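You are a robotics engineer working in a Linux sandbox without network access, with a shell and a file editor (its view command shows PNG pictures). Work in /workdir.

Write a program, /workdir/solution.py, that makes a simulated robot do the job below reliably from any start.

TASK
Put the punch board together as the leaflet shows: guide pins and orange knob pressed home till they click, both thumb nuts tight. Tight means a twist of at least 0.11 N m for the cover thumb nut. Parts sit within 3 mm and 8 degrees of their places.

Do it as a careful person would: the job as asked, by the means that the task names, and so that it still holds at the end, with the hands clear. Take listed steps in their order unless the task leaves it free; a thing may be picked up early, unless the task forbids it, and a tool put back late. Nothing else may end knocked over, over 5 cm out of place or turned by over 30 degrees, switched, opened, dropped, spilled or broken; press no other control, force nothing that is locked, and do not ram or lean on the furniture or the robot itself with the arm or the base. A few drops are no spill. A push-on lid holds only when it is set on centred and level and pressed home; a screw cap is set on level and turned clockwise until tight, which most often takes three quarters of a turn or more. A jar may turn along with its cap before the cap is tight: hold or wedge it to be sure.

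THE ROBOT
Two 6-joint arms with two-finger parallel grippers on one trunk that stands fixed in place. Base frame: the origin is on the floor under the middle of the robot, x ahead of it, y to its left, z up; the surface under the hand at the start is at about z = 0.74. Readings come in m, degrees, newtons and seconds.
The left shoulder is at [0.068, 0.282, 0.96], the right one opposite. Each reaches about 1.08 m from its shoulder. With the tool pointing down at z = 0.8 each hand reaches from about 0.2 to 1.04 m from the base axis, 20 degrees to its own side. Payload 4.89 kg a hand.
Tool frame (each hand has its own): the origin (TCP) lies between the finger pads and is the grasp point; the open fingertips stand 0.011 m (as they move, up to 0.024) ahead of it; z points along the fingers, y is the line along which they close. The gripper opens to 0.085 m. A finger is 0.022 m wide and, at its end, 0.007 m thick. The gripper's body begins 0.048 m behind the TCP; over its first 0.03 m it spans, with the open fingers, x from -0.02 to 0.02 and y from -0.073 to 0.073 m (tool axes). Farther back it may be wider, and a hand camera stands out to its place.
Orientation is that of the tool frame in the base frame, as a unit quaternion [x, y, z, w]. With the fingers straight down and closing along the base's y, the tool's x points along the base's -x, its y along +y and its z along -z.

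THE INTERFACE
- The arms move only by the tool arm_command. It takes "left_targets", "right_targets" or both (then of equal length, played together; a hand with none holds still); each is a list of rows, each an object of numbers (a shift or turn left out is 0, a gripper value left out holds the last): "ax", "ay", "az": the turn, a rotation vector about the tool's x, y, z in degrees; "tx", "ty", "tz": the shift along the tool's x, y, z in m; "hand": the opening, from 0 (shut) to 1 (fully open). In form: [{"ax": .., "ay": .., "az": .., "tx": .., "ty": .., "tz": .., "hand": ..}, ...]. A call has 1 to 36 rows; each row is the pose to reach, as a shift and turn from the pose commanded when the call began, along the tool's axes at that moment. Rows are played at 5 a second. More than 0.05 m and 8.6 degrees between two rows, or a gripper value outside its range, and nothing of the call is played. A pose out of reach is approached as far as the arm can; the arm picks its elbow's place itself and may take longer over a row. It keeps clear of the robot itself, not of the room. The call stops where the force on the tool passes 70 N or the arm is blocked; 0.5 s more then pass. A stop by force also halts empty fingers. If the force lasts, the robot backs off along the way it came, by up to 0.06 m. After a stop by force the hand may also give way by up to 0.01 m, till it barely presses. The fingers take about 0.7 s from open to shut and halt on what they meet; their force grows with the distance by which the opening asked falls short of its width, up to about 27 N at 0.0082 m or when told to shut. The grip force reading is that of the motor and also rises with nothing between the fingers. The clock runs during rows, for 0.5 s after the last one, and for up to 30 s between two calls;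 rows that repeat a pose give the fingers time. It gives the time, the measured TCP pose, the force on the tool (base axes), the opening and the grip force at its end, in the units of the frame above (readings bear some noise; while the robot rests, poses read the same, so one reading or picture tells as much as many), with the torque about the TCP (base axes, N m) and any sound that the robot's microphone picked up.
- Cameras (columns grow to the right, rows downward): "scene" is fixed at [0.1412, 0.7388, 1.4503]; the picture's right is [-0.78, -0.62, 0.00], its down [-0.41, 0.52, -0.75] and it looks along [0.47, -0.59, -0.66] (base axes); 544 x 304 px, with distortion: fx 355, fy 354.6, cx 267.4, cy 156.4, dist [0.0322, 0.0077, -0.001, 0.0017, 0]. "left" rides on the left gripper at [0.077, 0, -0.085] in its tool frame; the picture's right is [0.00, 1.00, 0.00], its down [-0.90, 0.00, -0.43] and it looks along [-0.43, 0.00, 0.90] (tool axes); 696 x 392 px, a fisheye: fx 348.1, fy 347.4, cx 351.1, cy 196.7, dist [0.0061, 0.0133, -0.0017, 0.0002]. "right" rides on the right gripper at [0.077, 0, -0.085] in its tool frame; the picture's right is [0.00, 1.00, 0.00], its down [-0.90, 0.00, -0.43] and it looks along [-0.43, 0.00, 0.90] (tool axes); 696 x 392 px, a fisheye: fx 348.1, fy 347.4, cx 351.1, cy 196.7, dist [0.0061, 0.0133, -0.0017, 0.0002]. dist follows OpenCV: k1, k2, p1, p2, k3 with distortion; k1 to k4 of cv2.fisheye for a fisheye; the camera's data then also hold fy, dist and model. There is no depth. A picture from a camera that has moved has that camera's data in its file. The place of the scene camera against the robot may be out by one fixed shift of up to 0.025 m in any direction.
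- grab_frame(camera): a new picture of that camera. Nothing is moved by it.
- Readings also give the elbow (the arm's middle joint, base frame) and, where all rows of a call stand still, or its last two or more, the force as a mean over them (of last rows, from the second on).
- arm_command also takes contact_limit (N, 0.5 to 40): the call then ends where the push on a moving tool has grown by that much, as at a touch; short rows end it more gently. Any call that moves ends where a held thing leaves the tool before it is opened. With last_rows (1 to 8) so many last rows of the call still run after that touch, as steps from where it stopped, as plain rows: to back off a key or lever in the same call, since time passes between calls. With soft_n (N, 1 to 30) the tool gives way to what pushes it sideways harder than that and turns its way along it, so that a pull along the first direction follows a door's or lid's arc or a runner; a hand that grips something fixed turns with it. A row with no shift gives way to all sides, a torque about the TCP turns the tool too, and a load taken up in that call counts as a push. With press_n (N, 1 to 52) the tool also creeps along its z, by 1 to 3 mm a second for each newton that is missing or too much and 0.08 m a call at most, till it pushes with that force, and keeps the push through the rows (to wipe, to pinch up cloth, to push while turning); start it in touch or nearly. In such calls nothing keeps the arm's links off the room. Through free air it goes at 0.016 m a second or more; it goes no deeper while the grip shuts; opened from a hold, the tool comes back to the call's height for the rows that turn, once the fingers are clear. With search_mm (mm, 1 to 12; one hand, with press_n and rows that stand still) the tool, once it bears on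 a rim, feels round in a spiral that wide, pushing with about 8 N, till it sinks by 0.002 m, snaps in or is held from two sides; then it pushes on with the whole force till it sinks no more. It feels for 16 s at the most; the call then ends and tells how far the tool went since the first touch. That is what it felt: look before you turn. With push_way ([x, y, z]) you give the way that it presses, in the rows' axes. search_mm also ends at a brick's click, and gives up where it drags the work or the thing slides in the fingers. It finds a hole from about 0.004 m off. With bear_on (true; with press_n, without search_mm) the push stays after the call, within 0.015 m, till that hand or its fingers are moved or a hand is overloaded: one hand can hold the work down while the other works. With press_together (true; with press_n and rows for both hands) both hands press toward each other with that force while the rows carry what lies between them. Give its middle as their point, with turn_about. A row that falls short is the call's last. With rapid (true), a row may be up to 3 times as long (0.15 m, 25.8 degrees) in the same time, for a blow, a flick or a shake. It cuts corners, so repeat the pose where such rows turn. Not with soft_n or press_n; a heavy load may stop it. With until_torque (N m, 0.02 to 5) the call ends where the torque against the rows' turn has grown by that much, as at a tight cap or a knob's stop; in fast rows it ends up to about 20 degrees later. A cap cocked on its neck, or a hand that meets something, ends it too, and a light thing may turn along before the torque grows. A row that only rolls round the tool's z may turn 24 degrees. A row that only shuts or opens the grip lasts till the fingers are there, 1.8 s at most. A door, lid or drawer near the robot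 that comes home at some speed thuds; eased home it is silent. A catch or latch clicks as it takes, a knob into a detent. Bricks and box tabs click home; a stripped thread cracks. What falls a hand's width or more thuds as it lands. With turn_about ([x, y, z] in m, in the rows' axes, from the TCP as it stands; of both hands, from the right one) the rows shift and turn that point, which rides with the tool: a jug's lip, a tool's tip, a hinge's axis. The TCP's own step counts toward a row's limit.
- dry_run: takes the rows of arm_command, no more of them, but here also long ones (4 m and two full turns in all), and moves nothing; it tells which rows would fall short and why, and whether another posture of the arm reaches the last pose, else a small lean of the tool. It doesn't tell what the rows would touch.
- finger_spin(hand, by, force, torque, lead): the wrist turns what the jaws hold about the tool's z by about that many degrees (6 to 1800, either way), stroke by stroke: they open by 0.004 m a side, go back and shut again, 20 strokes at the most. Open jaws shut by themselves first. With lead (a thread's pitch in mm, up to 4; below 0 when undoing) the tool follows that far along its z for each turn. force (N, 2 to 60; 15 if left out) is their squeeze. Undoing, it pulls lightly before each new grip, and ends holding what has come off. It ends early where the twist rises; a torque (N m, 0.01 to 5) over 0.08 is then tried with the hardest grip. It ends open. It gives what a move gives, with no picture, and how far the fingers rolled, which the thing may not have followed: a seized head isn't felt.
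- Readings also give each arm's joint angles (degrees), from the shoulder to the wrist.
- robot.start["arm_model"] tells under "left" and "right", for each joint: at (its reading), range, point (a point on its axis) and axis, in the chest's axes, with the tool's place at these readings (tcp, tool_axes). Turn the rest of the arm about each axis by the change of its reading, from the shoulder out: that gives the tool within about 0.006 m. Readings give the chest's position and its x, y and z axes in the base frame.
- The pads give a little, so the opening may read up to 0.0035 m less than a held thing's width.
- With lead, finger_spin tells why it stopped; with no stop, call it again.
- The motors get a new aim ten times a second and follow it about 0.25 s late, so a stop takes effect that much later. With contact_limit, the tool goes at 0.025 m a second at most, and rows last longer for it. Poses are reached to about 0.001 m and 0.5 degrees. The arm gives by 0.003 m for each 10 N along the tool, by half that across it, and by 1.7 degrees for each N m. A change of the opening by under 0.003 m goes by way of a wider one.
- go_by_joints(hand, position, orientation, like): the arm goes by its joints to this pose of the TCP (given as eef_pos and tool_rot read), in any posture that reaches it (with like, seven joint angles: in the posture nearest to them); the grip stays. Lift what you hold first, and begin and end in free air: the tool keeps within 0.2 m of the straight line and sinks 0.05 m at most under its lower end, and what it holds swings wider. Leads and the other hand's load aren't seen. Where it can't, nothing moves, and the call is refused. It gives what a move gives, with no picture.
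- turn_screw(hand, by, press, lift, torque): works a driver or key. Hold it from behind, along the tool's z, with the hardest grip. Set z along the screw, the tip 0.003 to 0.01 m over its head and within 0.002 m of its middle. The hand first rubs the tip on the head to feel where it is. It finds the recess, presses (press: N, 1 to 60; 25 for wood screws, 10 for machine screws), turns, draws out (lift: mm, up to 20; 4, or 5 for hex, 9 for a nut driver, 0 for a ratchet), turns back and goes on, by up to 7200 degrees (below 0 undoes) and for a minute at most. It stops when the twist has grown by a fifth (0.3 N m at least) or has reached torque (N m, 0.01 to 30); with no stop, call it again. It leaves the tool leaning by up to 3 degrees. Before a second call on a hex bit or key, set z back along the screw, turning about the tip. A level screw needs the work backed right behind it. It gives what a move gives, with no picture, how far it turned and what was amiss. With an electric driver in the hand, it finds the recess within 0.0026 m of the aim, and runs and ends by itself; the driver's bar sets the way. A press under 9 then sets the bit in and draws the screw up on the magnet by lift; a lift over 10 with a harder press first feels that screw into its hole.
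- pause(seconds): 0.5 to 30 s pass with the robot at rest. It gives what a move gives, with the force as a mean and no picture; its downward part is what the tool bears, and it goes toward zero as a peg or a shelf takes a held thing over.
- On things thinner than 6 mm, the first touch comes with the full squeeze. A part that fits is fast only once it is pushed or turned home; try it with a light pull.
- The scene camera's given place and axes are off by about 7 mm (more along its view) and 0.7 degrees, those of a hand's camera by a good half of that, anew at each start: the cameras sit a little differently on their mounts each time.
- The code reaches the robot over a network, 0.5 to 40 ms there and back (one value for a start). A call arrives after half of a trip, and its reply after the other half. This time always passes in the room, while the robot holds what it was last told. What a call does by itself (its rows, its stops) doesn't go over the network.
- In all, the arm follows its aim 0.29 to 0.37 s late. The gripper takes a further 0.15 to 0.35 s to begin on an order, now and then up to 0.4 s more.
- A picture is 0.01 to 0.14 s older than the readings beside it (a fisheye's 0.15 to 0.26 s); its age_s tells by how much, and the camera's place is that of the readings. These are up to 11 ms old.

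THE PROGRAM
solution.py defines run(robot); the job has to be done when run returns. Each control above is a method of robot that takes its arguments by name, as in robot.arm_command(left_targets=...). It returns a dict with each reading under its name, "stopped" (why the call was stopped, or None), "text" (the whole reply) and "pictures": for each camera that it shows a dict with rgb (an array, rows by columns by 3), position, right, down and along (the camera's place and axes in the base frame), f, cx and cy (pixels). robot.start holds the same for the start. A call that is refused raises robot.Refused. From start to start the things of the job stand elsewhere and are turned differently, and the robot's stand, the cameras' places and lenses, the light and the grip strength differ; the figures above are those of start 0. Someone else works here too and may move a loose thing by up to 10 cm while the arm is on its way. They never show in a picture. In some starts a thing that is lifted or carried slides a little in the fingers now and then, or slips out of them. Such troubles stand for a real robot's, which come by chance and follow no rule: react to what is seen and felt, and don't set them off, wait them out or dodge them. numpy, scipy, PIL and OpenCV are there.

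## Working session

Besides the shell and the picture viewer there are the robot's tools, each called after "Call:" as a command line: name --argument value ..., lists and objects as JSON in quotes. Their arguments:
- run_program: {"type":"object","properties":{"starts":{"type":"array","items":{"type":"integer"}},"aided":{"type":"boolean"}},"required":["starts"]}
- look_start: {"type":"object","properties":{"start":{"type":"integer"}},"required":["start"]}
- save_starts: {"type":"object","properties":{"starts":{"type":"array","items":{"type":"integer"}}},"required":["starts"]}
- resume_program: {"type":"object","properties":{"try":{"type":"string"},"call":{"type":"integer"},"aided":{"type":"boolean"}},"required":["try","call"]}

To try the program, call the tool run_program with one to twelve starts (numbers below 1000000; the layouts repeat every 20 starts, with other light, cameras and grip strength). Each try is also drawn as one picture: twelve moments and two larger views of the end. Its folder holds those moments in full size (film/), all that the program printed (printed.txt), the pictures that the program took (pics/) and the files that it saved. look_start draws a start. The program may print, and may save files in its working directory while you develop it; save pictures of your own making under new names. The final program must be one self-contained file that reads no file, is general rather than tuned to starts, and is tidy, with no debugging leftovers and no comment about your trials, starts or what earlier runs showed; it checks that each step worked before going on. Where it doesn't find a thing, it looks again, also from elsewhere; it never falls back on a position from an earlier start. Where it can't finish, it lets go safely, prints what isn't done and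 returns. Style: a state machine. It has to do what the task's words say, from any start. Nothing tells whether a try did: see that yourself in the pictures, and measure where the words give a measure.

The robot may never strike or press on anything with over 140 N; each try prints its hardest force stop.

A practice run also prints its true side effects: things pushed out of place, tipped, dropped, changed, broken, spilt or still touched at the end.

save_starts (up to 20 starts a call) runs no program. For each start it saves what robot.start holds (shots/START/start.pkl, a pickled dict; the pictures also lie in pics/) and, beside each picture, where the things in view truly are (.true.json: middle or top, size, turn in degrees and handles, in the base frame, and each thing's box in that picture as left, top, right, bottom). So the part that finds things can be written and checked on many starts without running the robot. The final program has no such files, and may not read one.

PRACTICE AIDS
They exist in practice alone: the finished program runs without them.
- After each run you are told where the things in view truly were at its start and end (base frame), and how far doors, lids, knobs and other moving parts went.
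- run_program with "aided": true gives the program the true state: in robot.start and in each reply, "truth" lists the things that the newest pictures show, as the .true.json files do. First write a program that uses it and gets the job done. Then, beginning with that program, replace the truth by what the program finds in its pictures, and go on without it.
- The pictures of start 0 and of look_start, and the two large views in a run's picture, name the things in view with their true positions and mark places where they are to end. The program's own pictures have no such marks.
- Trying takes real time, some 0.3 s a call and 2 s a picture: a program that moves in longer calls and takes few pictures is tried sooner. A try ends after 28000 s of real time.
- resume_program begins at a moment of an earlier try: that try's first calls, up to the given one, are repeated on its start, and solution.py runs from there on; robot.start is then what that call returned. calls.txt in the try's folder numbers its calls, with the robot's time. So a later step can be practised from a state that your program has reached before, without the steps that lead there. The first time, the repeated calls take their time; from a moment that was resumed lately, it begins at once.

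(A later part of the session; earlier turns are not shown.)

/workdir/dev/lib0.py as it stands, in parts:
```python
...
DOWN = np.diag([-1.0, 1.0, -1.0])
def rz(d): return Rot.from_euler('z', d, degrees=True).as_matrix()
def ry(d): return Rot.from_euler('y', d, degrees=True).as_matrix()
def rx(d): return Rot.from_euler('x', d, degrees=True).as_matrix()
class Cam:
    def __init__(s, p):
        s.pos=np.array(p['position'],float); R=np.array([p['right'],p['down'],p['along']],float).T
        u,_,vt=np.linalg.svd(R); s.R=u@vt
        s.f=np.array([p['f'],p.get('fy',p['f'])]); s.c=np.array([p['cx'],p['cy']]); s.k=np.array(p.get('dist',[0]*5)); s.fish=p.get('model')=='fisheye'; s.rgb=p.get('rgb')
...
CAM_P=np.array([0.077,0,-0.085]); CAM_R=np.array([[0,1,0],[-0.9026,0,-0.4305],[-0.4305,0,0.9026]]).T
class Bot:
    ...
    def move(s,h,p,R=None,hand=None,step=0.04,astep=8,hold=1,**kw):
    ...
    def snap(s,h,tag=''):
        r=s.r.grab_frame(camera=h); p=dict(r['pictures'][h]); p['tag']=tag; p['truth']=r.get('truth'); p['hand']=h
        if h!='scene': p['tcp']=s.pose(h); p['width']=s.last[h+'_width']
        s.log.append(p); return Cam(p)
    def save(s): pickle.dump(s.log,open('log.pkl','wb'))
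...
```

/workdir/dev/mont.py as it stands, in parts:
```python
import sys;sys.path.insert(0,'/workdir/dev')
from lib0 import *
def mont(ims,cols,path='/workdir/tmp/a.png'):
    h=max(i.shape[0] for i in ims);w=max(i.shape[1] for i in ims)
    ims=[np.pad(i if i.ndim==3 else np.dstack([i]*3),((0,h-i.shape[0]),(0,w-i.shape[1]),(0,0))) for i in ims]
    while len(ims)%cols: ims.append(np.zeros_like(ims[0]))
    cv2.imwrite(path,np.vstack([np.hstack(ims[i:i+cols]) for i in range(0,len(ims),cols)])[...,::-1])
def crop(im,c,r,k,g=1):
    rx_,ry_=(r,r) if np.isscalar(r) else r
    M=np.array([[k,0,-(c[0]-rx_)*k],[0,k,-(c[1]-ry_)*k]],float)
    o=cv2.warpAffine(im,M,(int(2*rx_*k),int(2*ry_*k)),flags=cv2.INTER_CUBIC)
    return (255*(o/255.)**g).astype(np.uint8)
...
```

View /workdir/tmp/a.png

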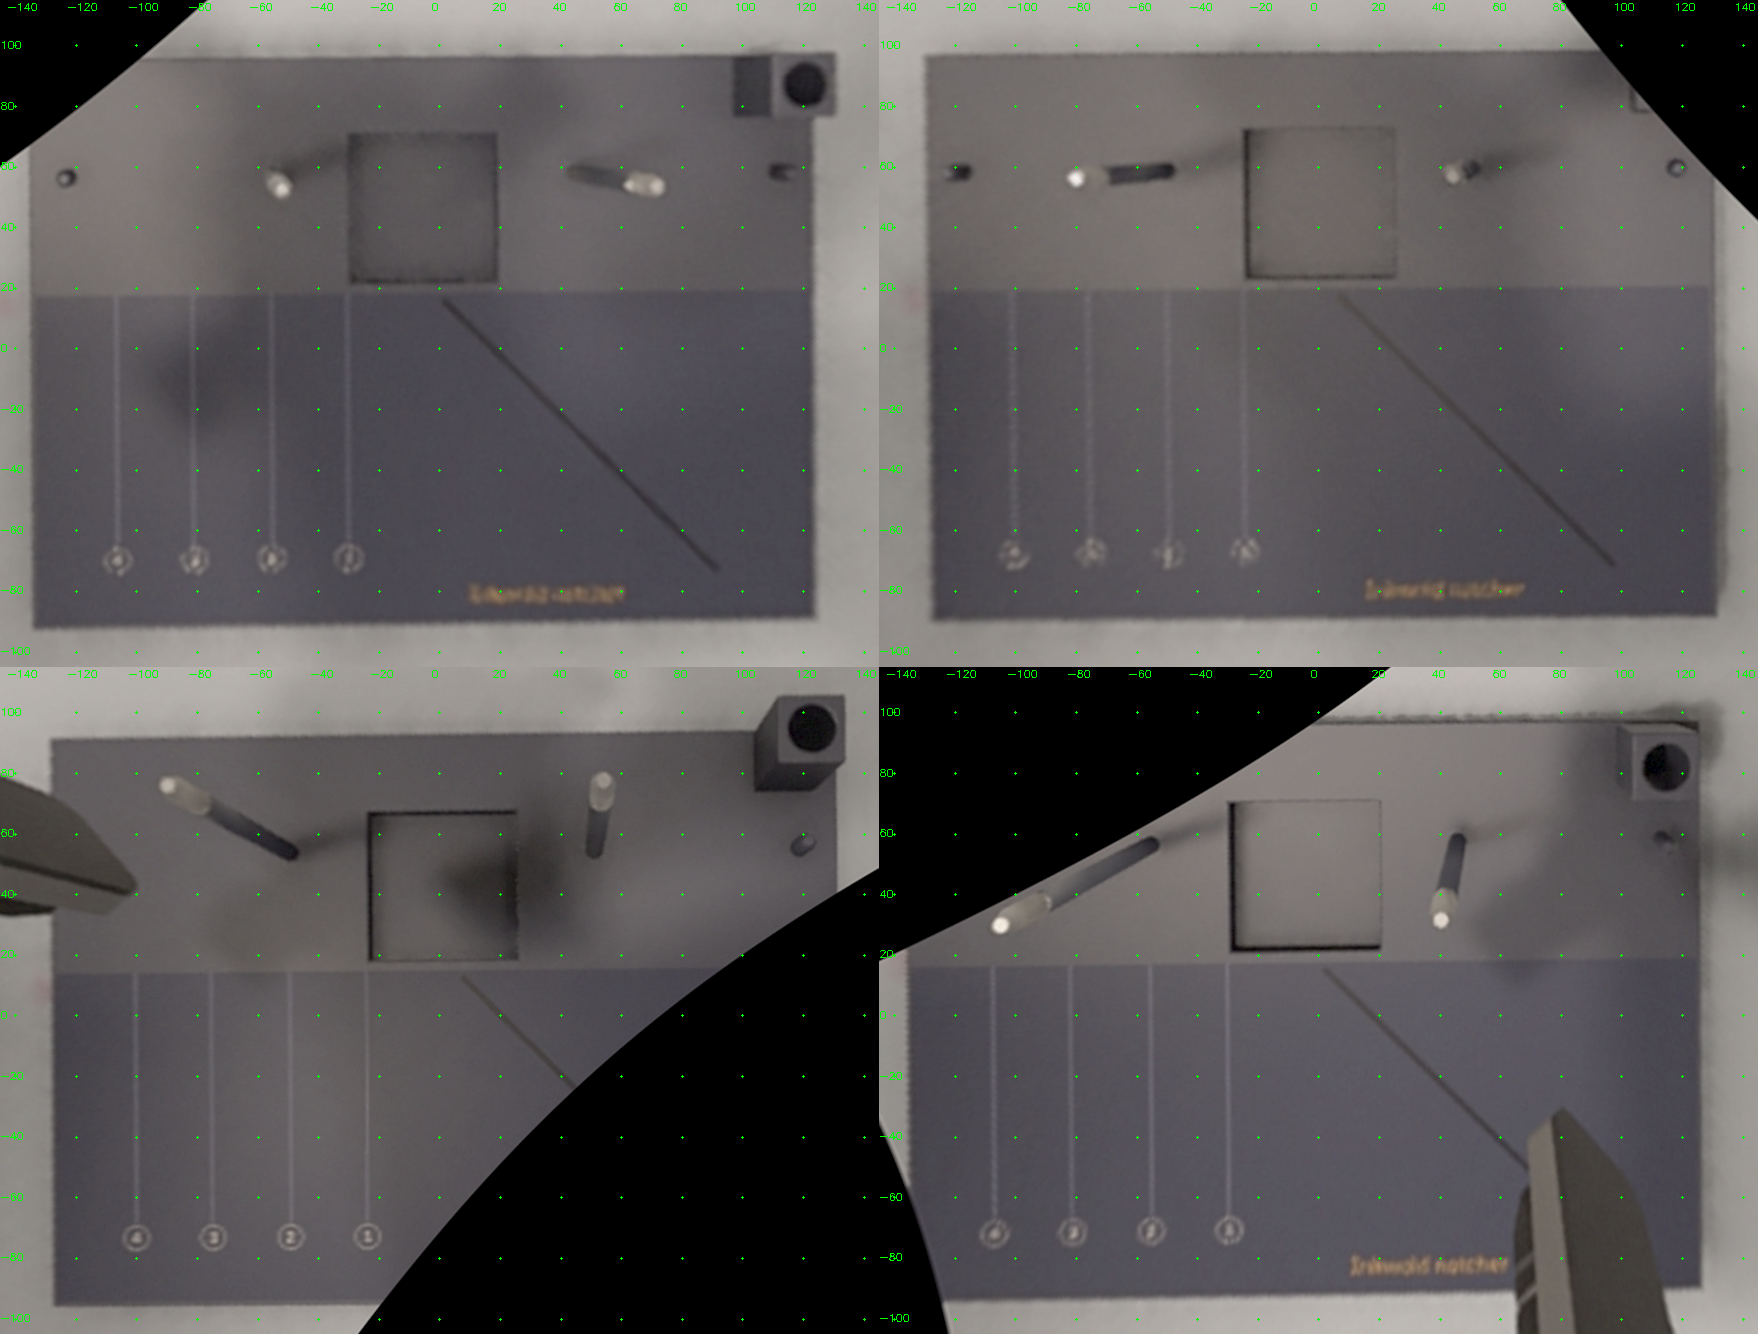

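View /workdir/tmp/b.png

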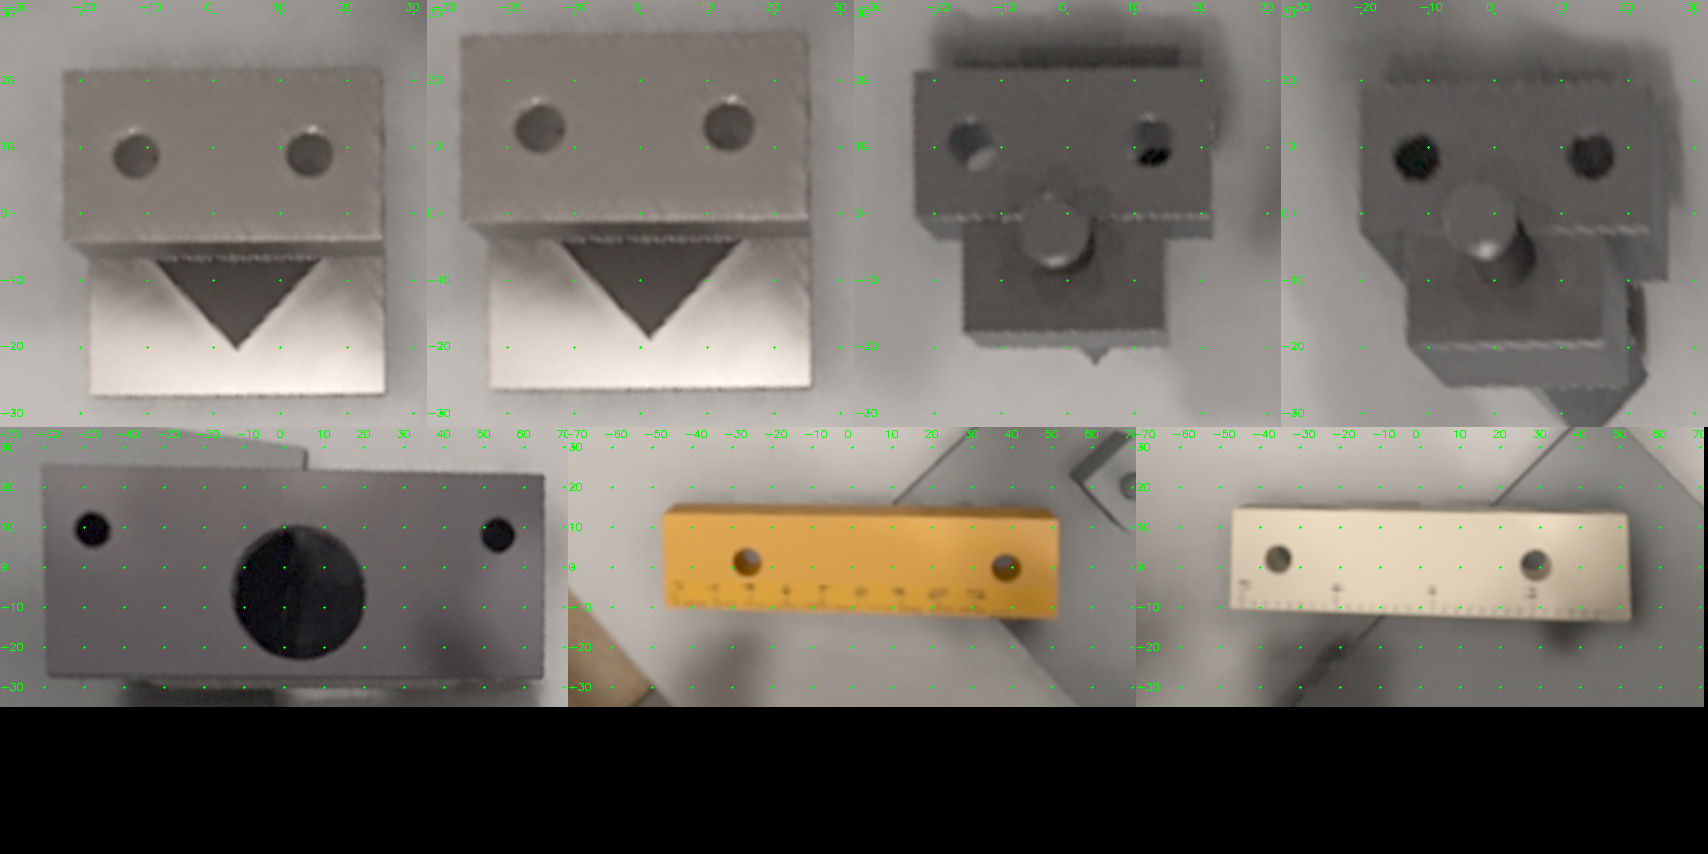

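```bash
cd /workdir; mkdir -p src; cat > src/a_geometry.py <<'E'
import cv2
import numpy as np
from scipy import ndimage
from scipy.spatial import cKDTree
from scipy.spatial.transform import Rotation

# ---------------------------------------------------------------- geometry
# Lengths are in mm, angles in degrees, poses are 4 x 4 matrices.

UP = np.array([0.0, 0.0, 1.0])


def shift(x=0.0, y=0.0, z=0.0):
    pose = np.eye(4)
    pose[:3, 3] = x, y, z
    return pose


def turn(x=0.0, y=0.0, z=0.0):
    pose = np.eye(4)
    pose[:3, :3] = cv2.Rodrigues(np.radians([x, y, z]))[0]
    return pose


def inv(pose):
    out = np.eye(4)
    out[:3, :3] = pose[:3, :3].T
    out[:3, 3] = -pose[:3, :3].T @ pose[:3, 3]
    return out


def apply(pose, points):
    return np.asarray(points, float) @ pose[:3, :3].T + pose[:3, 3]


def placed(pose, position):
    out = pose.copy()
    out[:3, 3] = position
    return out


def nudge(step):
    return shift(*step[:3]) @ turn(*step[3:6])


def turn_of(pose):
    return Rotation.from_matrix(pose[:3, :3]).as_rotvec(degrees=True)


def gap(a, b):
    """The distance and the angle between two poses."""
    return np.linalg.norm(a[:3, 3] - b[:3, 3]), np.linalg.norm(turn_of(inv(a) @ b))


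def unit(vectors):
    return vectors / (np.linalg.norm(vectors, axis=-1, keepdims=True) + 1e-12)


def angle(a, b):
    return np.degrees(np.arccos(np.clip(unit(a) @ unit(b), -1, 1)))


def heading(vector):
    return np.degrees(np.arctan2(vector[1], vector[0]))


def wrap(degrees):
    return (degrees + 180) % 360 - 180


def swing(a, b):
    """The shortest turn that brings direction a to direction b."""
    return turn(*unit(np.cross(a, b)) * angle(a, b))


class View:
    """A picture, with the pose and the lens of its camera."""

    def __init__(self, picture, tool=None, width=85.0):
        self.rgb = picture["rgb"]
        axes = np.array([picture["right"], picture["down"], picture["along"]], float).T
        self.given = shift(*np.array(picture["position"]) * 1000)
        self.given[:3, :3] = Rotation.from_matrix(axes).as_matrix()
        self.lens = np.array([picture["f"], picture.get("fy", picture["f"]), picture["cx"], picture["cy"]])
        self.dist = np.array(picture["dist"], float)
        self.tool, self.width = tool, width
        self.blind = np.zeros(self.rgb.shape[:2], np.uint8)
        self.correct(np.zeros(10))

    def correct(self, mount):
        """Takes over a calibration: shift, turn, focal length, centre and distortion."""
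        self.pose = self.given @ nudge(mount)
        self.eye = self.pose[:3, 3]
        self.focal = self.lens[:2] * (1 + mount[6] / 100)
        self.centre = self.lens[2:] + mount[7:9]
        self.k = self.dist[:4] + [mount[9] / 100, 0, 0, 0]

    def stretch(self, theta):
        t, k = theta * theta, self.k
        return 1 + t * (k[0] + t * (k[1] + t * (k[2] + t * k[3])))

    def project(self, points):
        q = (points - self.eye) @ self.pose[:3, :3]
        r = np.hypot(q[..., 0], q[..., 1]) + 1e-9
        theta = np.arctan2(r, q[..., 2])
        return q[..., :2] * (theta * self.stretch(theta) / r)[..., None] * self.focal + self.centre

    def rays(self, pixels):
        m = (pixels - self.centre) / self.focal
        bent = theta = np.hypot(m[..., 0], m[..., 1]) + 1e-9
        for _ in range(8):
            theta = bent / self.stretch(theta)
        q = np.concatenate([m * (np.sin(theta) / bent)[..., None], np.cos(theta)[..., None]], -1)
        return q @ self.pose[:3, :3].T

    def on_level(self, pixels, z):
        rays = self.rays(pixels)
        return self.eye + rays * ((z - self.eye[2]) / np.minimum(rays[..., 2], -1e-3))[..., None]

    def shows(self, pixels, border=4):
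        rows, columns = self.blind.shape
        u, v = pixels[..., 0], pixels[..., 1]
        inside = (u > border) & (u < columns - 1 - border) & (v > border) & (v < rows - 1 - border)
        return inside & (self.blind[np.where(inside, v, 0).astype(int), np.where(inside, u, 0).astype(int)] == 0)

    def sample(self, pixels):
        pixels = pixels.astype(np.float32)
        return cv2.remap(self.rgb, pixels[..., 0], pixels[..., 1], cv2.INTER_CUBIC,
                         borderMode=cv2.BORDER_REPLICATE).astype(np.float32)


STEP, LIGHT_LINE, DARK_LINE = 0, 1, -1


class Shape:
    """A thing's form: convex solids, and points along the edges that a picture shows of it."""

    def __init__(self, spacing=1.5):
        self.spacing = spacing
        self.points, self.tangents = np.zeros((0, 3)), np.zeros((0, 3))
        self.kinds, self.ids = np.zeros(0, int), np.zeros(0, int)
        self.planes, self.starts = np.zeros((0, 4)), []
        self.corners, self.rods = [], []

    def add(self, points, tangents, kind):
        self.ids = np.append(self.ids, [len(self.points)] * len(points))
        self.kinds = np.append(self.kinds, [kind] * len(points))
        self.points = np.vstack([self.points, points])
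        self.tangents = np.vstack([self.tangents, np.broadcast_to(tangents, points.shape)])
        return self

    def spread(self, length, least=2):
        count = max(least, int(length / self.spacing + 0.618))
        return (np.arange(count) + 0.5) / count

    def line(self, a, b, kind=STEP):
        a, b = np.array(a, float), np.array(b, float)
        return self.add(a + np.outer(self.spread(np.linalg.norm(b - a)), b - a), unit(b - a), kind)

    def outline(self, polygon, z):
        for a, b in zip(polygon, polygon[1:] + polygon[:1]):
            self.line((*a, z), (*b, z))
        return self

    def ring(self, x, y, z, radius, kind=STEP):
        a = 2 * np.pi * self.spread(2 * np.pi * radius, 16)
        c, s = np.cos(a), np.sin(a)
        return self.add(np.c_[x + radius * c, y + radius * s, z + 0 * a], np.c_[-s, c, 0 * a], kind)

    def solid(self, polygon, low, high):
        """An upright prism over a convex, anticlockwise polygon."""
        p = np.array(polygon, float)
        normals = unit((np.roll(p, -1, 0) - p) @ [[0, -1], [1, 0]])
        sides = np.c_[normals, np.zeros(len(p)), (normals * p).sum(1)]
        self.starts.append(len(self.planes))
        self.planes = np.vstack([self.planes, sides, [0, 0, 1, high], [0, 0, -1, -low]])
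        self.corners.append(np.array([(*xy, z) for xy in p for z in (low, high)]))
        return self

    def frame(self, polygon, low, high):
        for xy in polygon:
            self.line((*xy, low), (*xy, high))
        return self.outline(polygon, low).outline(polygon, high)

    def prism(self, polygon, low, high):
        return self.solid(polygon, low, high).frame(polygon, low, high)

    def rod(self, x, y, radius, low, high, rims=True):
        a = np.arange(12) * np.pi / 6
        self.rods.append((x, y, radius, low + (high - low) * self.spread(high - low)))
        if rims:
            self.ring(x, y, low, radius).ring(x, y, high, radius)
        return self.solid(np.c_[x + radius * np.cos(a), y + radius * np.sin(a)], low, high)

    def hides(self, points, eye, margin=-0.05):
        """Which of the points lie behind the solids, seen from the eye."""
        room = self.planes[:, 3] + margin - points @ self.planes[:, :3].T
        rate = (eye - points) @ self.planes[:, :3].T + 1e-9
        enter = np.maximum.reduceat(np.where(rate < 0, room / rate, 0), self.starts, 1)
        leave = np.minimum.reduceat(np.where(rate > 0, room / rate, 1), self.starts, 1)
        return (enter < leave).any(1)

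    def distance(self, points):
        """About how far each point is from the solids; below 0 inside."""
        beyond = points @ self.planes[:, :3].T - self.planes[:, 3]
        return np.maximum.reduceat(beyond, self.starts, 1).min(1)

    def edges(self, eye):
        """The edge points in sight of the eye, with their tangents, kinds and edge numbers."""
        parts = [(self.points, self.tangents, self.kinds, self.ids)]
        for x, y, radius, heights in self.rods:
            towards = np.arctan2(eye[1] - y, eye[0] - x)
            half = np.arccos(min(1.0, radius / (np.hypot(eye[0] - x, eye[1] - y) + 1e-9)))
            for a in (towards - half, towards + half) if half > 0.8 else ():
                foot = np.array([x + radius * np.cos(a), y + radius * np.sin(a), 0])
                n = len(heights)
                parts.append((foot + np.outer(heights, UP), np.tile(UP, (n, 1)),
                              np.full(n, STEP), np.full(n, -len(parts))))
        parts = [np.concatenate(column) for column in zip(*parts)]
        seen = ~self.hides(parts[0], eye)
        return [column[seen] for column in parts]


def box(x0, x1, y0, y1):
    return [(x0, y0), (x1, y0), (x1, y1), (x0, y1)]


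E
cat > src/c_fit.py <<'E'
# ---------------------------------------------------------------- fitting shapes to pictures

class Trace:
    """The edges of a shape as a view should show them, and where the view does show them."""

    def __init__(self, view, shape, pose, others=()):
        points, tangents, kinds, ids = shape.edges(apply(inv(pose), view.eye))
        world = apply(pose, points)
        pixels = view.project(world)
        along = view.project(world + 0.1 * tangents @ pose[:3, :3].T) - pixels
        length = np.linalg.norm(along, axis=1) * np.linalg.norm(world - view.eye, axis=1) / view.focal[0] / 0.1
        keep = view.shows(pixels) & (length > 0.15)
        for other, other_pose in others:
            back = inv(other_pose)
            keep &= ~other.hides(apply(back, world), apply(back, view.eye))
        self.view, self.share = view, length[keep].sum() / (length.sum() + 1e-9)
        self.points, self.kinds, self.ids, self.pixels = points[keep], kinds[keep], ids[keep], pixels[keep]
        self.length = np.minimum(length[keep], 1)
        self.along = unit(along[keep])
        self.normals = self.along @ [[0, 1], [-1, 0]]

    def crowded(self):
        """Where two edges run so close that the picture can't tell them apart."""
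        i, j = cKDTree(self.pixels).query_pairs(5.0, output_type="ndarray").T
        apart = np.abs(((self.pixels[i] - self.pixels[j]) * self.normals[i]).sum(1))
        parallel = np.abs((self.normals[i] * self.normals[j]).sum(1)) > 0.9
        pair = (self.ids[i] != self.ids[j]) & parallel & (apart < 2.5)
        return np.isin(np.arange(len(self.pixels)), np.r_[i[pair], j[pair]])

    def search(self, reach):
        """Looks across each edge, up to reach pixels either way, for the best step or line."""
        offsets = np.arange(-np.ceil(reach) - 2, np.ceil(reach) + 2.1, 0.5)
        across = self.pixels[:, None] + offsets[:, None] * self.normals[:, None]
        profile = sum(self.view.sample(across + s * self.along[:, None]) for s in (-1.2, 0, 1.2)) / 3
        step = np.linalg.norm(profile[:, 5:-1] + profile[:, 4:-2] - profile[:, 2:-4] - profile[:, 1:-5], axis=2) / 3
        grey = profile.mean(2)
        ridge = (2 * grey[:, 3:-3] - grey[:, :-6] - grey[:, 6:]) * self.kinds[:, None]
        response = np.where(self.kinds[:, None] == STEP, step, ridge)
        before, here, after = response[:, :-2], response[:, 1:-1], response[:, 2:]
        offsets = offsets[4:-4]
        contrast = np.maximum(here, 0) / (2.0 + 0.025 * grey[:, 4:-4])
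        quality = (here >= before) * (here > after) * contrast ** 2 / (1 + contrast ** 2)
        best = np.argmax(quality * (1 + 0.1 * np.log1p(contrast)) * np.exp(-0.7 * (offsets / reach) ** 2), 1)
        at = np.arange(len(best)), best
        bend = np.minimum(before[at] - 2 * here[at] + after[at], -1e-6)
        self.offset = offsets[best] + 0.5 * np.clip(0.5 * (before[at] - after[at]) / bend, -0.5, 0.5)
        self.found = self.pixels + self.offset[:, None] * self.normals
        self.quality = quality[at]
        self.worth = self.length * np.where(self.crowded(), 0.25, 1)
        return self

    def misses(self, pose):
        return ((self.view.project(apply(pose, self.points)) - self.found) * self.normals).sum(1)


def traces_of(shape, poses, views, reach, others=()):
    traces = [Trace(view, shape, pose, others) for view, pose in zip(views, poses)]
    return [trace.search(reach) for trace in traces if len(trace.points) > 5]


def agreement(traces):
    """The share of the edges, 0 to 1, that the pictures show just where they should be."""
    hits = sum((t.worth * t.quality * np.exp(-0.5 * (t.offset / 0.8) ** 2)).sum() for t in traces)
    return hits / (sum(t.worth.sum() for t in traces) + 3)


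def solve(misses, values, spreads, weights, scale):
    """Robust least squares; each value is drawn towards 0 according to its spread."""
    for _ in range(3):
        now = misses(values)
        slopes = np.array([misses(values + 1e-3 * e) - now for e in np.eye(len(values))]) / 1e-3
        weighted = slopes * weights / (1 + (now / scale) ** 2) ** 2
        pull = 1 / np.square(spreads)
        values = values - np.linalg.solve(weighted @ slopes.T + np.diag(pull), weighted @ now + pull * values)
    return values


def fit(shape, pose, views, spreads=(5, 5, 5, 5, 5, 5), reaches=(6, 4, 2.5, 1.5), others=()):
    """Moves a shape till its edges lie on those in the views. Gives its pose and the agreement."""
    values = np.zeros(6)
    for reach in reaches:
        traces = traces_of(shape, [pose @ nudge(values)] * len(views), views, reach, others)
        if not traces:
            return pose, 0.0

        def misses(trial):
            moved = pose @ nudge(trial)
            return np.concatenate([trace.misses(moved) for trace in traces])

        weights = np.concatenate([trace.worth * trace.quality for trace in traces])
        values = solve(misses, values, spreads, weights, 0.6 * reach)
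    pose = pose @ nudge(values)
    return pose, agreement(traces_of(shape, [pose] * len(views), views, 2, others))


E
cat > dev/dims.py <<'E'
import sys,pickle;sys.path.insert(0,'/workdir/dev')
from mont import mont,crop
exec(open('/workdir/src/a_geometry.py').read());exec(open('/workdir/src/c_fit.py').read())
def mkview(p):
    v=View(p);v.tag=p['tag'];v.hand=p['hand']
    for poly in ([(198,238),(242,238),(248,310),(215,392),(30,392),(75,312),(160,305)],):
        cv2.fillPoly(v.blind,[np.array(poly)],1);cv2.fillPoly(v.blind,[np.array([(702-a,b) for a,b in poly])],1)
    return v
def draw(view,shape,pose,k=3,r=None,g=.6,others=(),size=None):
    t=Trace(view,shape,pose,others)
    if len(t.points)<2: return np.zeros((10,10,3),np.uint8)
    t.search(2);lo,hi=t.pixels.min(0),t.pixels.max(0);c=(lo+hi)/2
    r=r or (hi-lo).max()/2+8
    if size: k=size/2/r
    im=np.ascontiguousarray(crop(view.rgb,c,r,k,g))
    for p,q,o in zip(t.pixels,t.quality,t.offset):
        x=(p-c+r)*k;cv2.circle(im,(int(x[0]*16),int(x[1]*16)),12,(0,255,0) if q>.4 and abs(o)<.8 else (255,0,0),-1,cv2.LINE_AA,4)
    return im
def fitdims(make,dims,free,groups,mounts,fitmount=False,reaches=(6,4,3,2,1.5,1.5),intr=1e-4,ps=(5,5,5,5,5,5)):
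    """groups: list of [pose,views]"""
    dims=dict(dims);hands=sorted(mounts);ng=len(groups)
    x=np.r_[np.zeros(6*ng+len(free)),np.concatenate([mounts[h] for h in hands]) if fitmount else []]
    sp=np.r_[list(ps)*ng,[3]*len(free),([9,9,9,2,2,2]+[intr]*4)*len(hands) if fitmount else []]
    cache={}
    def un(x):
        key=tuple(x[6*ng:6*ng+len(free)])
        d=dict(dims);d.update({k:dims[k]+x[6*ng+i] for i,k in enumerate(free)})
        if key not in cache: cache[key]=make(**d)
        m={h:x[6*ng+len(free)+10*i:][:10] for i,h in enumerate(hands)} if fitmount else mounts
        for _,vs in groups:
            for v in vs: v.correct(m[v.hand])
        return cache[key],[g[0]@nudge(x[6*i:]) for i,g in enumerate(groups)],d,m
    for reach in reaches:
        sh,poses,d,m=un(x);T=[];x0=x.copy()
        pert=[make(**dict(d,**{k:d[k]+1e-4})) for k in free]
        for i,(_,vs) in enumerate(groups):
            for t in traces_of(sh,[poses[i]]*len(vs),vs,reach):
                t.g=i;eye=apply(inv(poses[i]),t.view.eye);D=[]
                for s in pert:
                    P=s.edges(eye)[0];dd,j=cKDTree(P).query(t.points);D.append((P[j]-t.points)/1e-4*(dd<1e-3)[:,None])
                t.D=np.array(D).reshape(len(free),len(t.points),3);t.p0=t.points;T.append(t)
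        def mis(x):
            y=x.copy();y[6*ng:6*ng+len(free)]=x0[6*ng:6*ng+len(free)]
            _,poses,_,_=un(y);dx=(x-x0)[6*ng:6*ng+len(free)];o=[]
            for t in T: t.points=t.p0+np.tensordot(dx,t.D,1);o.append(t.misses(poses[t.g]))
            return np.concatenate(o)
        w=np.concatenate([t.worth*t.quality for t in T]);x=solve(mis,x,sp,w,.6*reach)
    r=mis(x);sh,poses,d,m=un(x)
    print('med',np.median(np.abs(r[w>.5])).round(3),'agree',[round(float(agreement([t])),2) for t in T]);print({k:round(float(d[k]),2) for k in free})
    for p in poses: print(p[:3,3].round(2),Rotation.from_matrix(p[:3,:3]).as_euler('ZYX',degrees=True).round(2))
    if fitmount: print({h:m[h].round(2).tolist() for h in m})
    return sh,poses,d,m
def base(W=130,H=94,top=10,py=44,ph=25,pd=4,sx=50,sy=55,sr=3,sz=64,sc=2,sb=61,px=118,pr=3,pz=16,hx=113,hy=83,hh=11,hz=34,hr=7,dy=16,l0=25.4,ls=25.4,cy=-71,cr=4.2,d0=13,d1=-75):
    s=Shape(3).solid(box(-W,W,-H,H),0,top-pd).frame(box(-W,W,-H,H),0,top)
    for b in (box(-W,-ph,-H,H),box(ph,W,-H,H),box(-W,W,-H,py-ph),box(-W,W,py+ph,H)): s.solid(b,0,top)
    s.outline(box(-ph,ph,py-ph,py+ph),top).outline(box(-ph,ph,py-ph,py+ph),top-pd)
    for g in(-1,1):
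        s.rod(g*sx,sy,sr,top,sb,False).ring(g*sx,sy,top,sr).ring(g*sx,sy,sz,sc).rod(g*px,sy,pr,top,pz,False).ring(g*px,sy,top,pr)
    s.prism(box(hx-hh,hx+hh,hy-hh,hy+hh),top,hz).ring(hx,hy,hz,hr).line((-W,dy,top),(W,dy,top))
    for i in range(4): s.line((-l0-i*ls,-64,top),(-l0-i*ls,13,top),1).ring(-l0-i*ls,cy,top,cr,1)
    s.line((8,d0-2,top),(94,d1+2,top),-1)
    return s
import inspect
def dflt(f): return {k:v.default for k,v in inspect.signature(f).parameters.items()}
E
python3 - <<'E'
import sys;sys.path.insert(0,'dev')
from dims import *
V=[mkview(p) for p in pickle.load(open('runs/004_start9/log.pkl','rb'))]
vs=[v for v in V if v.tag in('base','pocket','holder','peg')]
m={'left':np.zeros(10),'right':np.zeros(10)}
d=dflt(base)
sh,P,d,m=fitdims(base,d,[],[[shift(740,-61,740)@turn(z=-86),vs]],m,True,(14,12,10,8,6,4),ps=(5,5,.01,.001,.001,2))
free=[k for k in d if k not in('sb','pz')]
sh,P,d,m=fitdims(base,d,free,[[P[0],vs]],m,True,(5,4,3,2,1.5,1.5),ps=(5,5,.001,.001,.001,2))
pickle.dump(m,open('tmp/m9.pkl','wb'))
sh,P,d,m=fitdims(base,d,free,[[P[0],vs]],m,True,(2,1.5,1.5),intr=3,ps=(5,5,.001,.001,.001,2))
pickle.dump(m,open('tmp/m9i.pkl','wb'))
mont([draw(vs[i],sh,P[0],size=900) for i in(5,8)],2)
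E
```

```text
med 0.46 agree [0.69, 0.77, 0.78, 0.81, 0.75, 0.73, 0.58, 0.66, 0.75, 0.57, 0.71, 0.65, 0.57, 0.55, 0.52, 0.66]
{}
[740.46 -60.01 740.  ] [-85.28   0.    -0.  ]
{'left': [-1.14, 0.99, -4.49, -0.22, -0.49, 0.03, -0.0, -0.0, -0.0, -0.0], 'right': [-0.35, 0.94, 1.62, -0.44, 0.35, -0.15, 0.0, -0.0, 0.0, 0.0]}
med 0.29 agree [0.74, 0.82, 0.88, 0.85, 0.82, 0.87, 0.74, 0.76, 0.87, 0.82, 0.86, 0.78, 0.68, 0.69, 0.51, 0.66]
{'W': 129.41, 'H': 93.55, 'top': 9.65, 'py': 43.79, 'ph': 24.69, 'pd': 4.62, 'sx': 50.03, 'sy': 54.85, 'sr': 2.86, 'sz': 63.42, 'sc': 1.58, 'px': 116.99, 'pr': 2.87, 'hx': 112.0, 'hy': 82.89, 'hh': 9.72, 'hz': 30.8, 'hr': 6.89, 'dy': 15.82, 'l0': 25.35, 'ls': 25.39, 'cy': -71.23, 'cr': 3.88, 'd0': 13.76, 'd1': -76.06}
[740.74 -59.95 740.  ] [-85.39   0.    -0.  ]
{'left': [-0.72, 0.06, -3.46, -0.38, -0.56, 0.02, -0.0, -0.0, -0.0, -0.0], 'right': [-0.15, 0.58, 2.54, -0.46, 0.29, -0.04, 0.0, -0.0, -0.0, -0.0]}
med 0.265 agree [0.77, 0.84, 0.88, 0.85, 0.82, 0.89, 0.76, 0.77, 0.88, 0.8, 0.86, 0.81, 0.7, 0.71, 0.48, 0.74]
{'W': 129.31, 'H': 93.47, 'top': 8.84, 'py': 43.75, 'ph': 24.64, 'pd': 4.58, 'sx': 50.05, 'sy': 54.86, 'sr': 2.87, 'sz': 62.67, 'sc': 1.58, 'px': 116.96, 'pr': 2.87, 'hx': 112.0, 'hy': 82.86, 'hh': 9.71, 'hz': 29.98, 'hr': 6.92, 'dy': 15.8, 'l0': 25.38, 'ls': 25.35, 'cy': -71.13, 'cr': 3.89, 'd0': 13.76, 'd1': -76.03}
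[740.75 -59.93 740.  ] [-85.39   0.    -0.  ]
{'left': [-0.97, -1.0, -2.42, -0.31, -0.62, 0.01, 0.35, -0.75, -1.48, -0.78], 'right': [-0.32, 0.13, 2.16, -0.46, -0.09, -0.04, 0.57, -2.5, -0.18, -0.26]}
```

View /workdir/tmp/a.png

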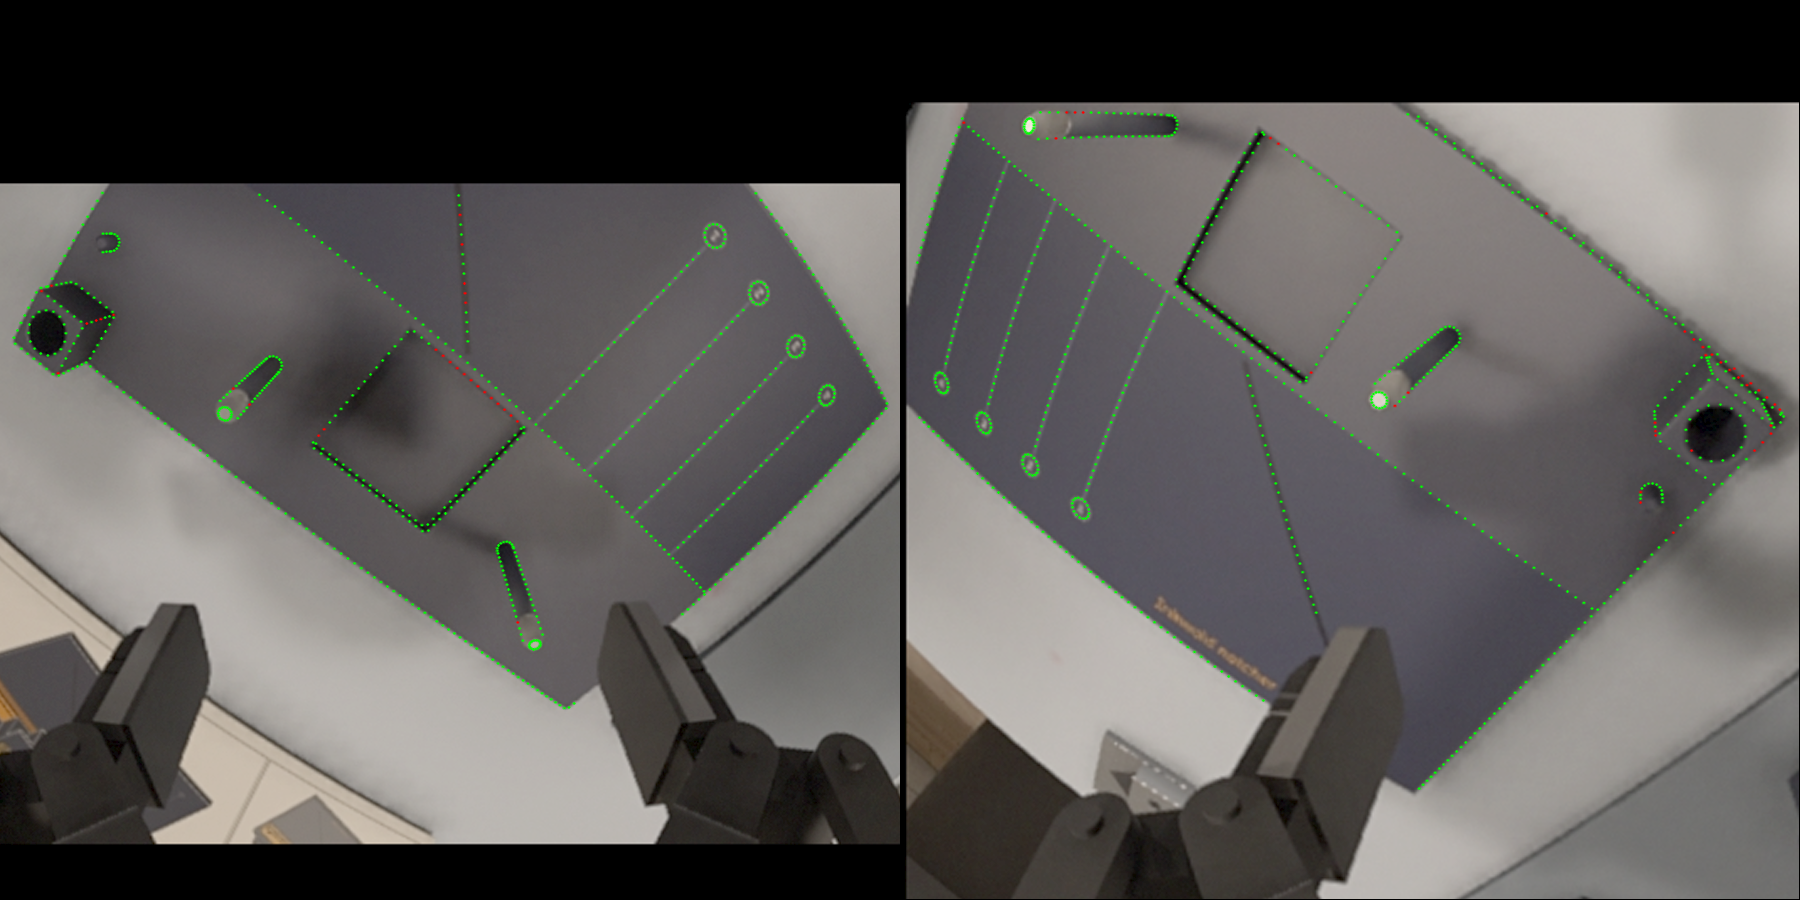

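```bash
cd /workdir; python3 - <<'E'
import re
s=open('src/c_fit.py').read()
a=s.index("        step = np.linalg.norm(profile");b=s.index("        self.found =")
s=s[:a]+'''        response, light = self.response(profile), self.response(255 * (profile / 255) ** 2.2)
        before, here, after = light[:, :-2], light[:, 1:-1], light[:, 2:]
        offsets = offsets[4:-4]
        contrast = np.maximum(response[:, 1:-1], 0) / (2.0 + 0.025 * profile[:, 4:-4].mean(2))
        quality = (here >= before) * (here > after) * contrast ** 2 / (1 + contrast ** 2)
        best = np.argmax(quality * (1 + 0.1 * np.log1p(contrast)) * np.exp(-0.7 * (offsets / reach) ** 2), 1)
        at = np.arange(len(best)), best
        bend = np.minimum(before[at] - 2 * here[at] + after[at], -1e-6)
        self.offset = offsets[best] + 0.5 * np.clip(0.5 * (before[at] - after[at]) / bend, -0.5, 0.5)
'''+s[b:]
s=s.replace("    def search(self, reach):",'''    def response(self, profile):
        step = np.linalg.norm(profile[:, 5:-1] + profile[:, 4:-2] - profile[:, 2:-4] - profile[:, 1:-5], axis=2) / 3
        grey = profile.mean(2)
        ridge = (2 * grey[:, 3:-3] - grey[:, :-6] - grey[:, 6:]) * self.kinds[:, None]
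        return np.where(self.kinds[:, None] == STEP, step, ridge)

    def search(self, reach):''')
open('src/c_fit.py','w').write(s)
E
python3 - <<'E'
import sys;sys.path.insert(0,'dev')
from dims import *
L=pickle.load(open('runs/004_start9/log.pkl','rb'))
V=[mkview(p) for p in L]
for p,v in zip(L,V):
    T=shift(*p['tcp'][0]*1000);T[:3,:3]=p['tcp'][1];v.tool=T
for v in V[:8]+V[36:48]:
    print(v.hand,v.tag,v.tool[:3,3].round(0),round(heading(-v.tool[:3,0])),(inv(v.tool)@v.given)[:3,3].round(2),(v.given[:3,3]-apply(v.tool,[77,0,-85])).round(2),turn_of(inv(v.tool)@v.given).round(2))
vs=[v for v in V if v.tag in('base','pocket','holder','peg')]
m=pickle.load(open('tmp/m9.pkl','rb'))
d=dflt(base);d.update(hh=10,hz=31,hx=112,px=117,sc=1.6,d0=13.8,d1=-76,cr=3.9)
free=[k for k in d if k not in('sb','pz')]
P=[shift(740.7,-60,740)@turn(z=-85.4)]
sh,P,d,m=fitdims(base,d,free,[[P[0],vs]],m,True,(3,2,1.5,1.5),ps=(5,5,.001,.001,.001,2))
pickle.dump(m,open('tmp/m9.pkl','wb'))
sh,P,d,m=fitdims(base,d,free,[[P[0],vs]],m,True,(2,1.5,1.5),intr=3,ps=(5,5,.001,.001,.001,2))
pickle.dump(m,open('tmp/m9i.pkl','wb'))
for v in vs:
    q,a=fit(sh,P[0],[v],(5,5,5,.001,.001,5),(2,1.5));print(v.tag,(q[:3,3]-P[0][:3,3]).round(2),turn_of(inv(P[0])@q).round(2),round(a,2))
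E
```

```text
right base [757. -44. 947.] -135 [ 77.81  -0.46 -85.71] [0.25 0.9  0.72] [-19.88 -20.06  88.37]
right base [724. -44. 947.] -45 [ 77.2    0.62 -85.78] [0.3  0.58 0.78] [-19.96 -19.88  88.5 ]
right base [723. -79. 947.] 45 [ 75.84   0.12 -85.88] [0.73 0.9  0.89] [-20.08 -19.91  88.48]
right base [758. -78. 947.] 135 [ 76.54  -0.74 -85.48] [0.21 0.85 0.49] [-20.04 -20.06  88.48]
right pocket [781. -49. 844.] 135 [ 76.61  -0.96 -85.99] [0.41 0.95 0.99] [-20.   -20.06  88.49]
right pocket [799. -49. 844.] 45 [ 7.60e+01 -1.00e-02 -8.56e+01] [0.71 0.7  0.6 ] [-20.12 -19.89  88.35]
right pocket [799. -67. 844.] -45 [ 76.9    0.94 -85.88] [0.73 0.6  0.89] [-19.88 -19.88  88.43]
right pocket [781. -67. 844.] -135 [ 7.777e+01  1.000e-02 -8.596e+01] [0.55 0.55 0.96] [-19.81 -20.09  88.46]
right punch [ 964. -417.  808.] 90 [ 76.04  -0.63 -85.88] [0.62 0.96 0.88] [-20.01 -20.05  88.42]
right punch [ 980. -424.  807.] 50 [ 7.525e+01 -7.000e-02 -8.601e+01] [1.17 1.29 1.02] [-20.02 -19.89  88.43]
right punch [ 984. -434.  807.] 23 [ 76.34   0.64 -85.44] [0.35 0.85 0.44] [-20.05 -19.98  88.44]
right punch [ 984. -452.  806.] -17 [ 76.74   0.64 -85.84] [0.42 0.54 0.84] [-19.91 -19.93  88.51]
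left spring [499. 104. 784.] -135 [ 76.78  -0.45 -83.84] [-0.48  0.16 -1.16] [-19.83 -20.1   88.4 ]
left spring [546. 104. 784.] -45 [ 77.88  -0.12 -83.78] [-0.71  0.54 -1.22] [-19.93 -19.96  88.52]
left spring [546. 149. 785.] 45 [ 76.91   0.73 -83.93] [-0.45  0.58 -1.07] [-20.11 -19.8   88.49]
left spring [499. 150. 785.] 135 [ 7.588e+01 -5.000e-02 -8.386e+01] [-0.76  0.83 -1.14] [-19.99 -19.99  88.43]
left pins [604. 317. 816.] 135 [ 7.609e+01  2.000e-02 -8.396e+01] [-0.66  0.63 -1.04] [-20.   -20.    88.44]
left pins [640. 318. 816.] 45 [ 77.02   1.02 -84.06] [-0.74  0.71 -0.94] [-20.13 -19.92  88.49]
left pins [640. 281. 817.] -45 [ 77.86  -0.37 -83.6 ] [-0.87  0.35 -1.4 ] [-20.03 -19.9   88.41]
left pins [604. 281. 816.] -135 [ 76.46  -0.96 -84.22] [-1.06  0.29 -0.78] [-19.94 -19.96  88.47]
med 0.276 agree [0.75, 0.83, 0.89, 0.87, 0.85, 0.87, 0.74, 0.77, 0.87, 0.8, 0.85, 0.79, 0.68, 0.69, 0.43, 0.65]
{'W': 129.66, 'H': 93.87, 'top': 9.1, 'py': 43.84, 'ph': 25.08, 'pd': 6.09, 'sx': 50.01, 'sy': 54.89, 'sr': 3.02, 'sz': 62.95, 'sc': 1.42, 'px': 116.98, 'pr': 3.07, 'hx': 111.88, 'hy': 82.92, 'hh': 9.76, 'hz': 30.6, 'hr': 7.2, 'dy': 15.91, 'l0': 25.37, 'ls': 25.4, 'cy': -71.25, 'cr': 3.88, 'd0': 13.67, 'd1': -76.09}
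[740.72 -59.95 740.  ] [-85.42   0.    -0.  ]
{'left': [-0.61, 0.07, -2.91, -0.3, -0.58, 0.04, -0.0, -0.0, -0.0, -0.0], 'right': [-0.19, 0.51, 2.97, -0.42, 0.3, -0.02, 0.0, -0.0, 0.0, -0.0]}
med 0.246 agree [0.77, 0.84, 0.9, 0.87, 0.84, 0.89, 0.76, 0.79, 0.88, 0.8, 0.86, 0.81, 0.69, 0.72, 0.42, 0.69]
{'W': 129.57, 'H': 93.79, 'top': 8.6, 'py': 43.8, 'ph': 25.08, 'pd': 6.03, 'sx': 50.04, 'sy': 54.87, 'sr': 3.01, 'sz': 62.63, 'sc': 1.41, 'px': 116.96, 'pr': 3.07, 'hx': 111.92, 'hy': 82.86, 'hh': 9.76, 'hz': 30.18, 'hr': 7.22, 'dy': 15.84, 'l0': 25.41, 'ls': 25.36, 'cy': -71.19, 'cr': 3.88, 'd0': 13.6, 'd1': -76.14}
[740.75 -59.93 740.  ] [-85.42   0.    -0.  ]
{'left': [-0.6, -0.97, -3.04, -0.32, -0.55, 0.03, 0.72, 0.11, -1.17, -0.84], 'right': [-0.34, 0.34, 2.03, -0.5, -0.1, -0.03, 0.65, -2.58, 0.46, -0.22]}
base [-0.2   0.53 -0.53] [-0.    0.   -0.01] 0.9
base [-0.17  0.06 -0.42] [-0.    0.   -0.08] 0.88
base [ 0.13  0.12 -0.03] [-0.    0.   -0.04] 0.91
base [-0.14  0.09  0.06] [ 0.    0.   -0.04] 0.89
pocket [ 0.31 -0.12  0.36] [0.   0.   0.02] 0.9
pocket [ 0.01  0.01 -0.02] [-0.    0.    0.02] 0.89
pocket [ 0.35 -0.01 -0.19] [0.   0.   0.03] 0.86
pocket [ 0.34 -0.08  0.03] [-0.    0.    0.08] 0.87
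holder [ 0.08 -0.13  0.14] [-0.   -0.   -0.02] 0.89
holder [-0.08 -0.16 -0.1 ] [ 0.   -0.   -0.07] 0.88
holder [ 0.06 -0.16  0.24] [-0.   -0.   -0.02] 0.87
holder [-0.01 -0.    0.11] [0.   0.   0.01] 0.81
peg [-0.49 -0.65 -0.75] [-0.    0.    0.18] 0.77
peg [-0.3  -0.33 -0.7 ] [-0.   -0.    0.14] 0.82
peg [-0.77  0.16 -1.17] [0.   0.   0.08] 0.82
peg [-0.64 -0.14 -0.6 ] [-0.   -0.    0.23] 0.82
```

```bash
cd /workdir; cat dev/lib0.py | sed "s/p\['tcp'\]=s.pose(h);/p['tcp']=s.pose(h); p['cmd']=s.cmd[h]; p['q']=s.last[h+'_joint angles']; p['r']={k:v for k,v in r.items() if k!='pictures'};/" > solution.py; cat >> solution.py <<'E'
def run(robot):
    b=Bot(robot); t0=time.time()
    B=np.array([0.74,-0.061,0.75]);Rb=rz(-86)
    def up(h):
        q=b.cmd[h][0].copy();q[2]=max(q[2],0.93);b.move(h,q)
    def lk(h,tag,target,dist,yaw,pitch,roll=0,off=-0.1,via=True):
        R=rz(yaw)@ry(-pitch)@rx(roll)@DOWN
        d=R@CAM_R@np.array([0,off,1.0]); d/=np.linalg.norm(d);p=np.array(target)-d*dist-R@CAM_P
        if via: up(h);b.move(h,[p[0],p[1],max(p[2],.93)],R)
        b.move(h,p,R,hold=3); b.snap(h,tag)
    for h in ('right','left'):
        for yaw,pitch,roll,d in [(0,-25,0,.28),(0,20,0,.24),(0,-5,25,.24),(0,-5,-25,.24),(70,0,0,.2),(140,-25,0,.26),(70,-20,0,.3),(0,0,0,.19),(-70,10,0,.22),(-140,-10,0,.24)]:
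            lk(h,'cal',B+Rb@[0,0.02,0],d,yaw,pitch,roll,via=False)
        robot.pause(seconds=1);b.snap(h,'cal2')
        if h=='right':
            for n,p,d,ys in [('die',[0.538,-0.114,0.747],0.15,(-20,60)),('nut',[0.588,-0.178,0.747],0.14,(30,)),('knob',[0.537,-0.592,0.753],0.15,(0,)),('block',[0.622,-0.30,0.753],0.15,(0,70)),('cover',[0.825,-0.3,0.76],0.19,(-70,-20,40,85)),('stylus',[0.78,-0.48,0.80],0.2,(-40,30)),('punch',[0.963,-0.443,0.751],0.15,(-110,-60,0,50,100))]:
                for y in ys: lk(h,n,p,d,y,30)
            up(h);b.move(h,[0.56,-0.45,0.85],DOWN)
            b.move(h,[0.62,-0.60,0.80],rz(-90)@DOWN)
            for w in (0.085,0.06,0.045,0.025,0.01,0):
                r=b.move(h,b.cmd[h][0],hand=w,hold=5);b.snap(h,'fing');print(w,r[h+'_width'],r[h+'_grip_force'],r['t'])
            for w in (0,0.025,0.05,0.085):
                b.move(h,[0.62,-0.60,0.775],rz(-90)@DOWN,hand=w,hold=5)
                r=b.move(h,[0.62,-0.60,0.745],step=.001,contact_limit=3);print(w,r[h+'_eef_pos'],r[h+'_force'],r['t'])
            print(r['text'])
        else:
            for n,p,d,ys in [('spring',[0.523,0.127,0.747],0.135,(-60,0,60)),('pins',[0.622,0.30,0.76],0.15,(-20,30))]:
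                for y in ys: lk(h,n,p,d,y,30)
        up(h)
        b.move(h,[0.5,-0.4 if h=='right' else 0.4,1.0],DOWN)
    b.save();print(time.time()-t0)
E
```

```text
(no output)
```

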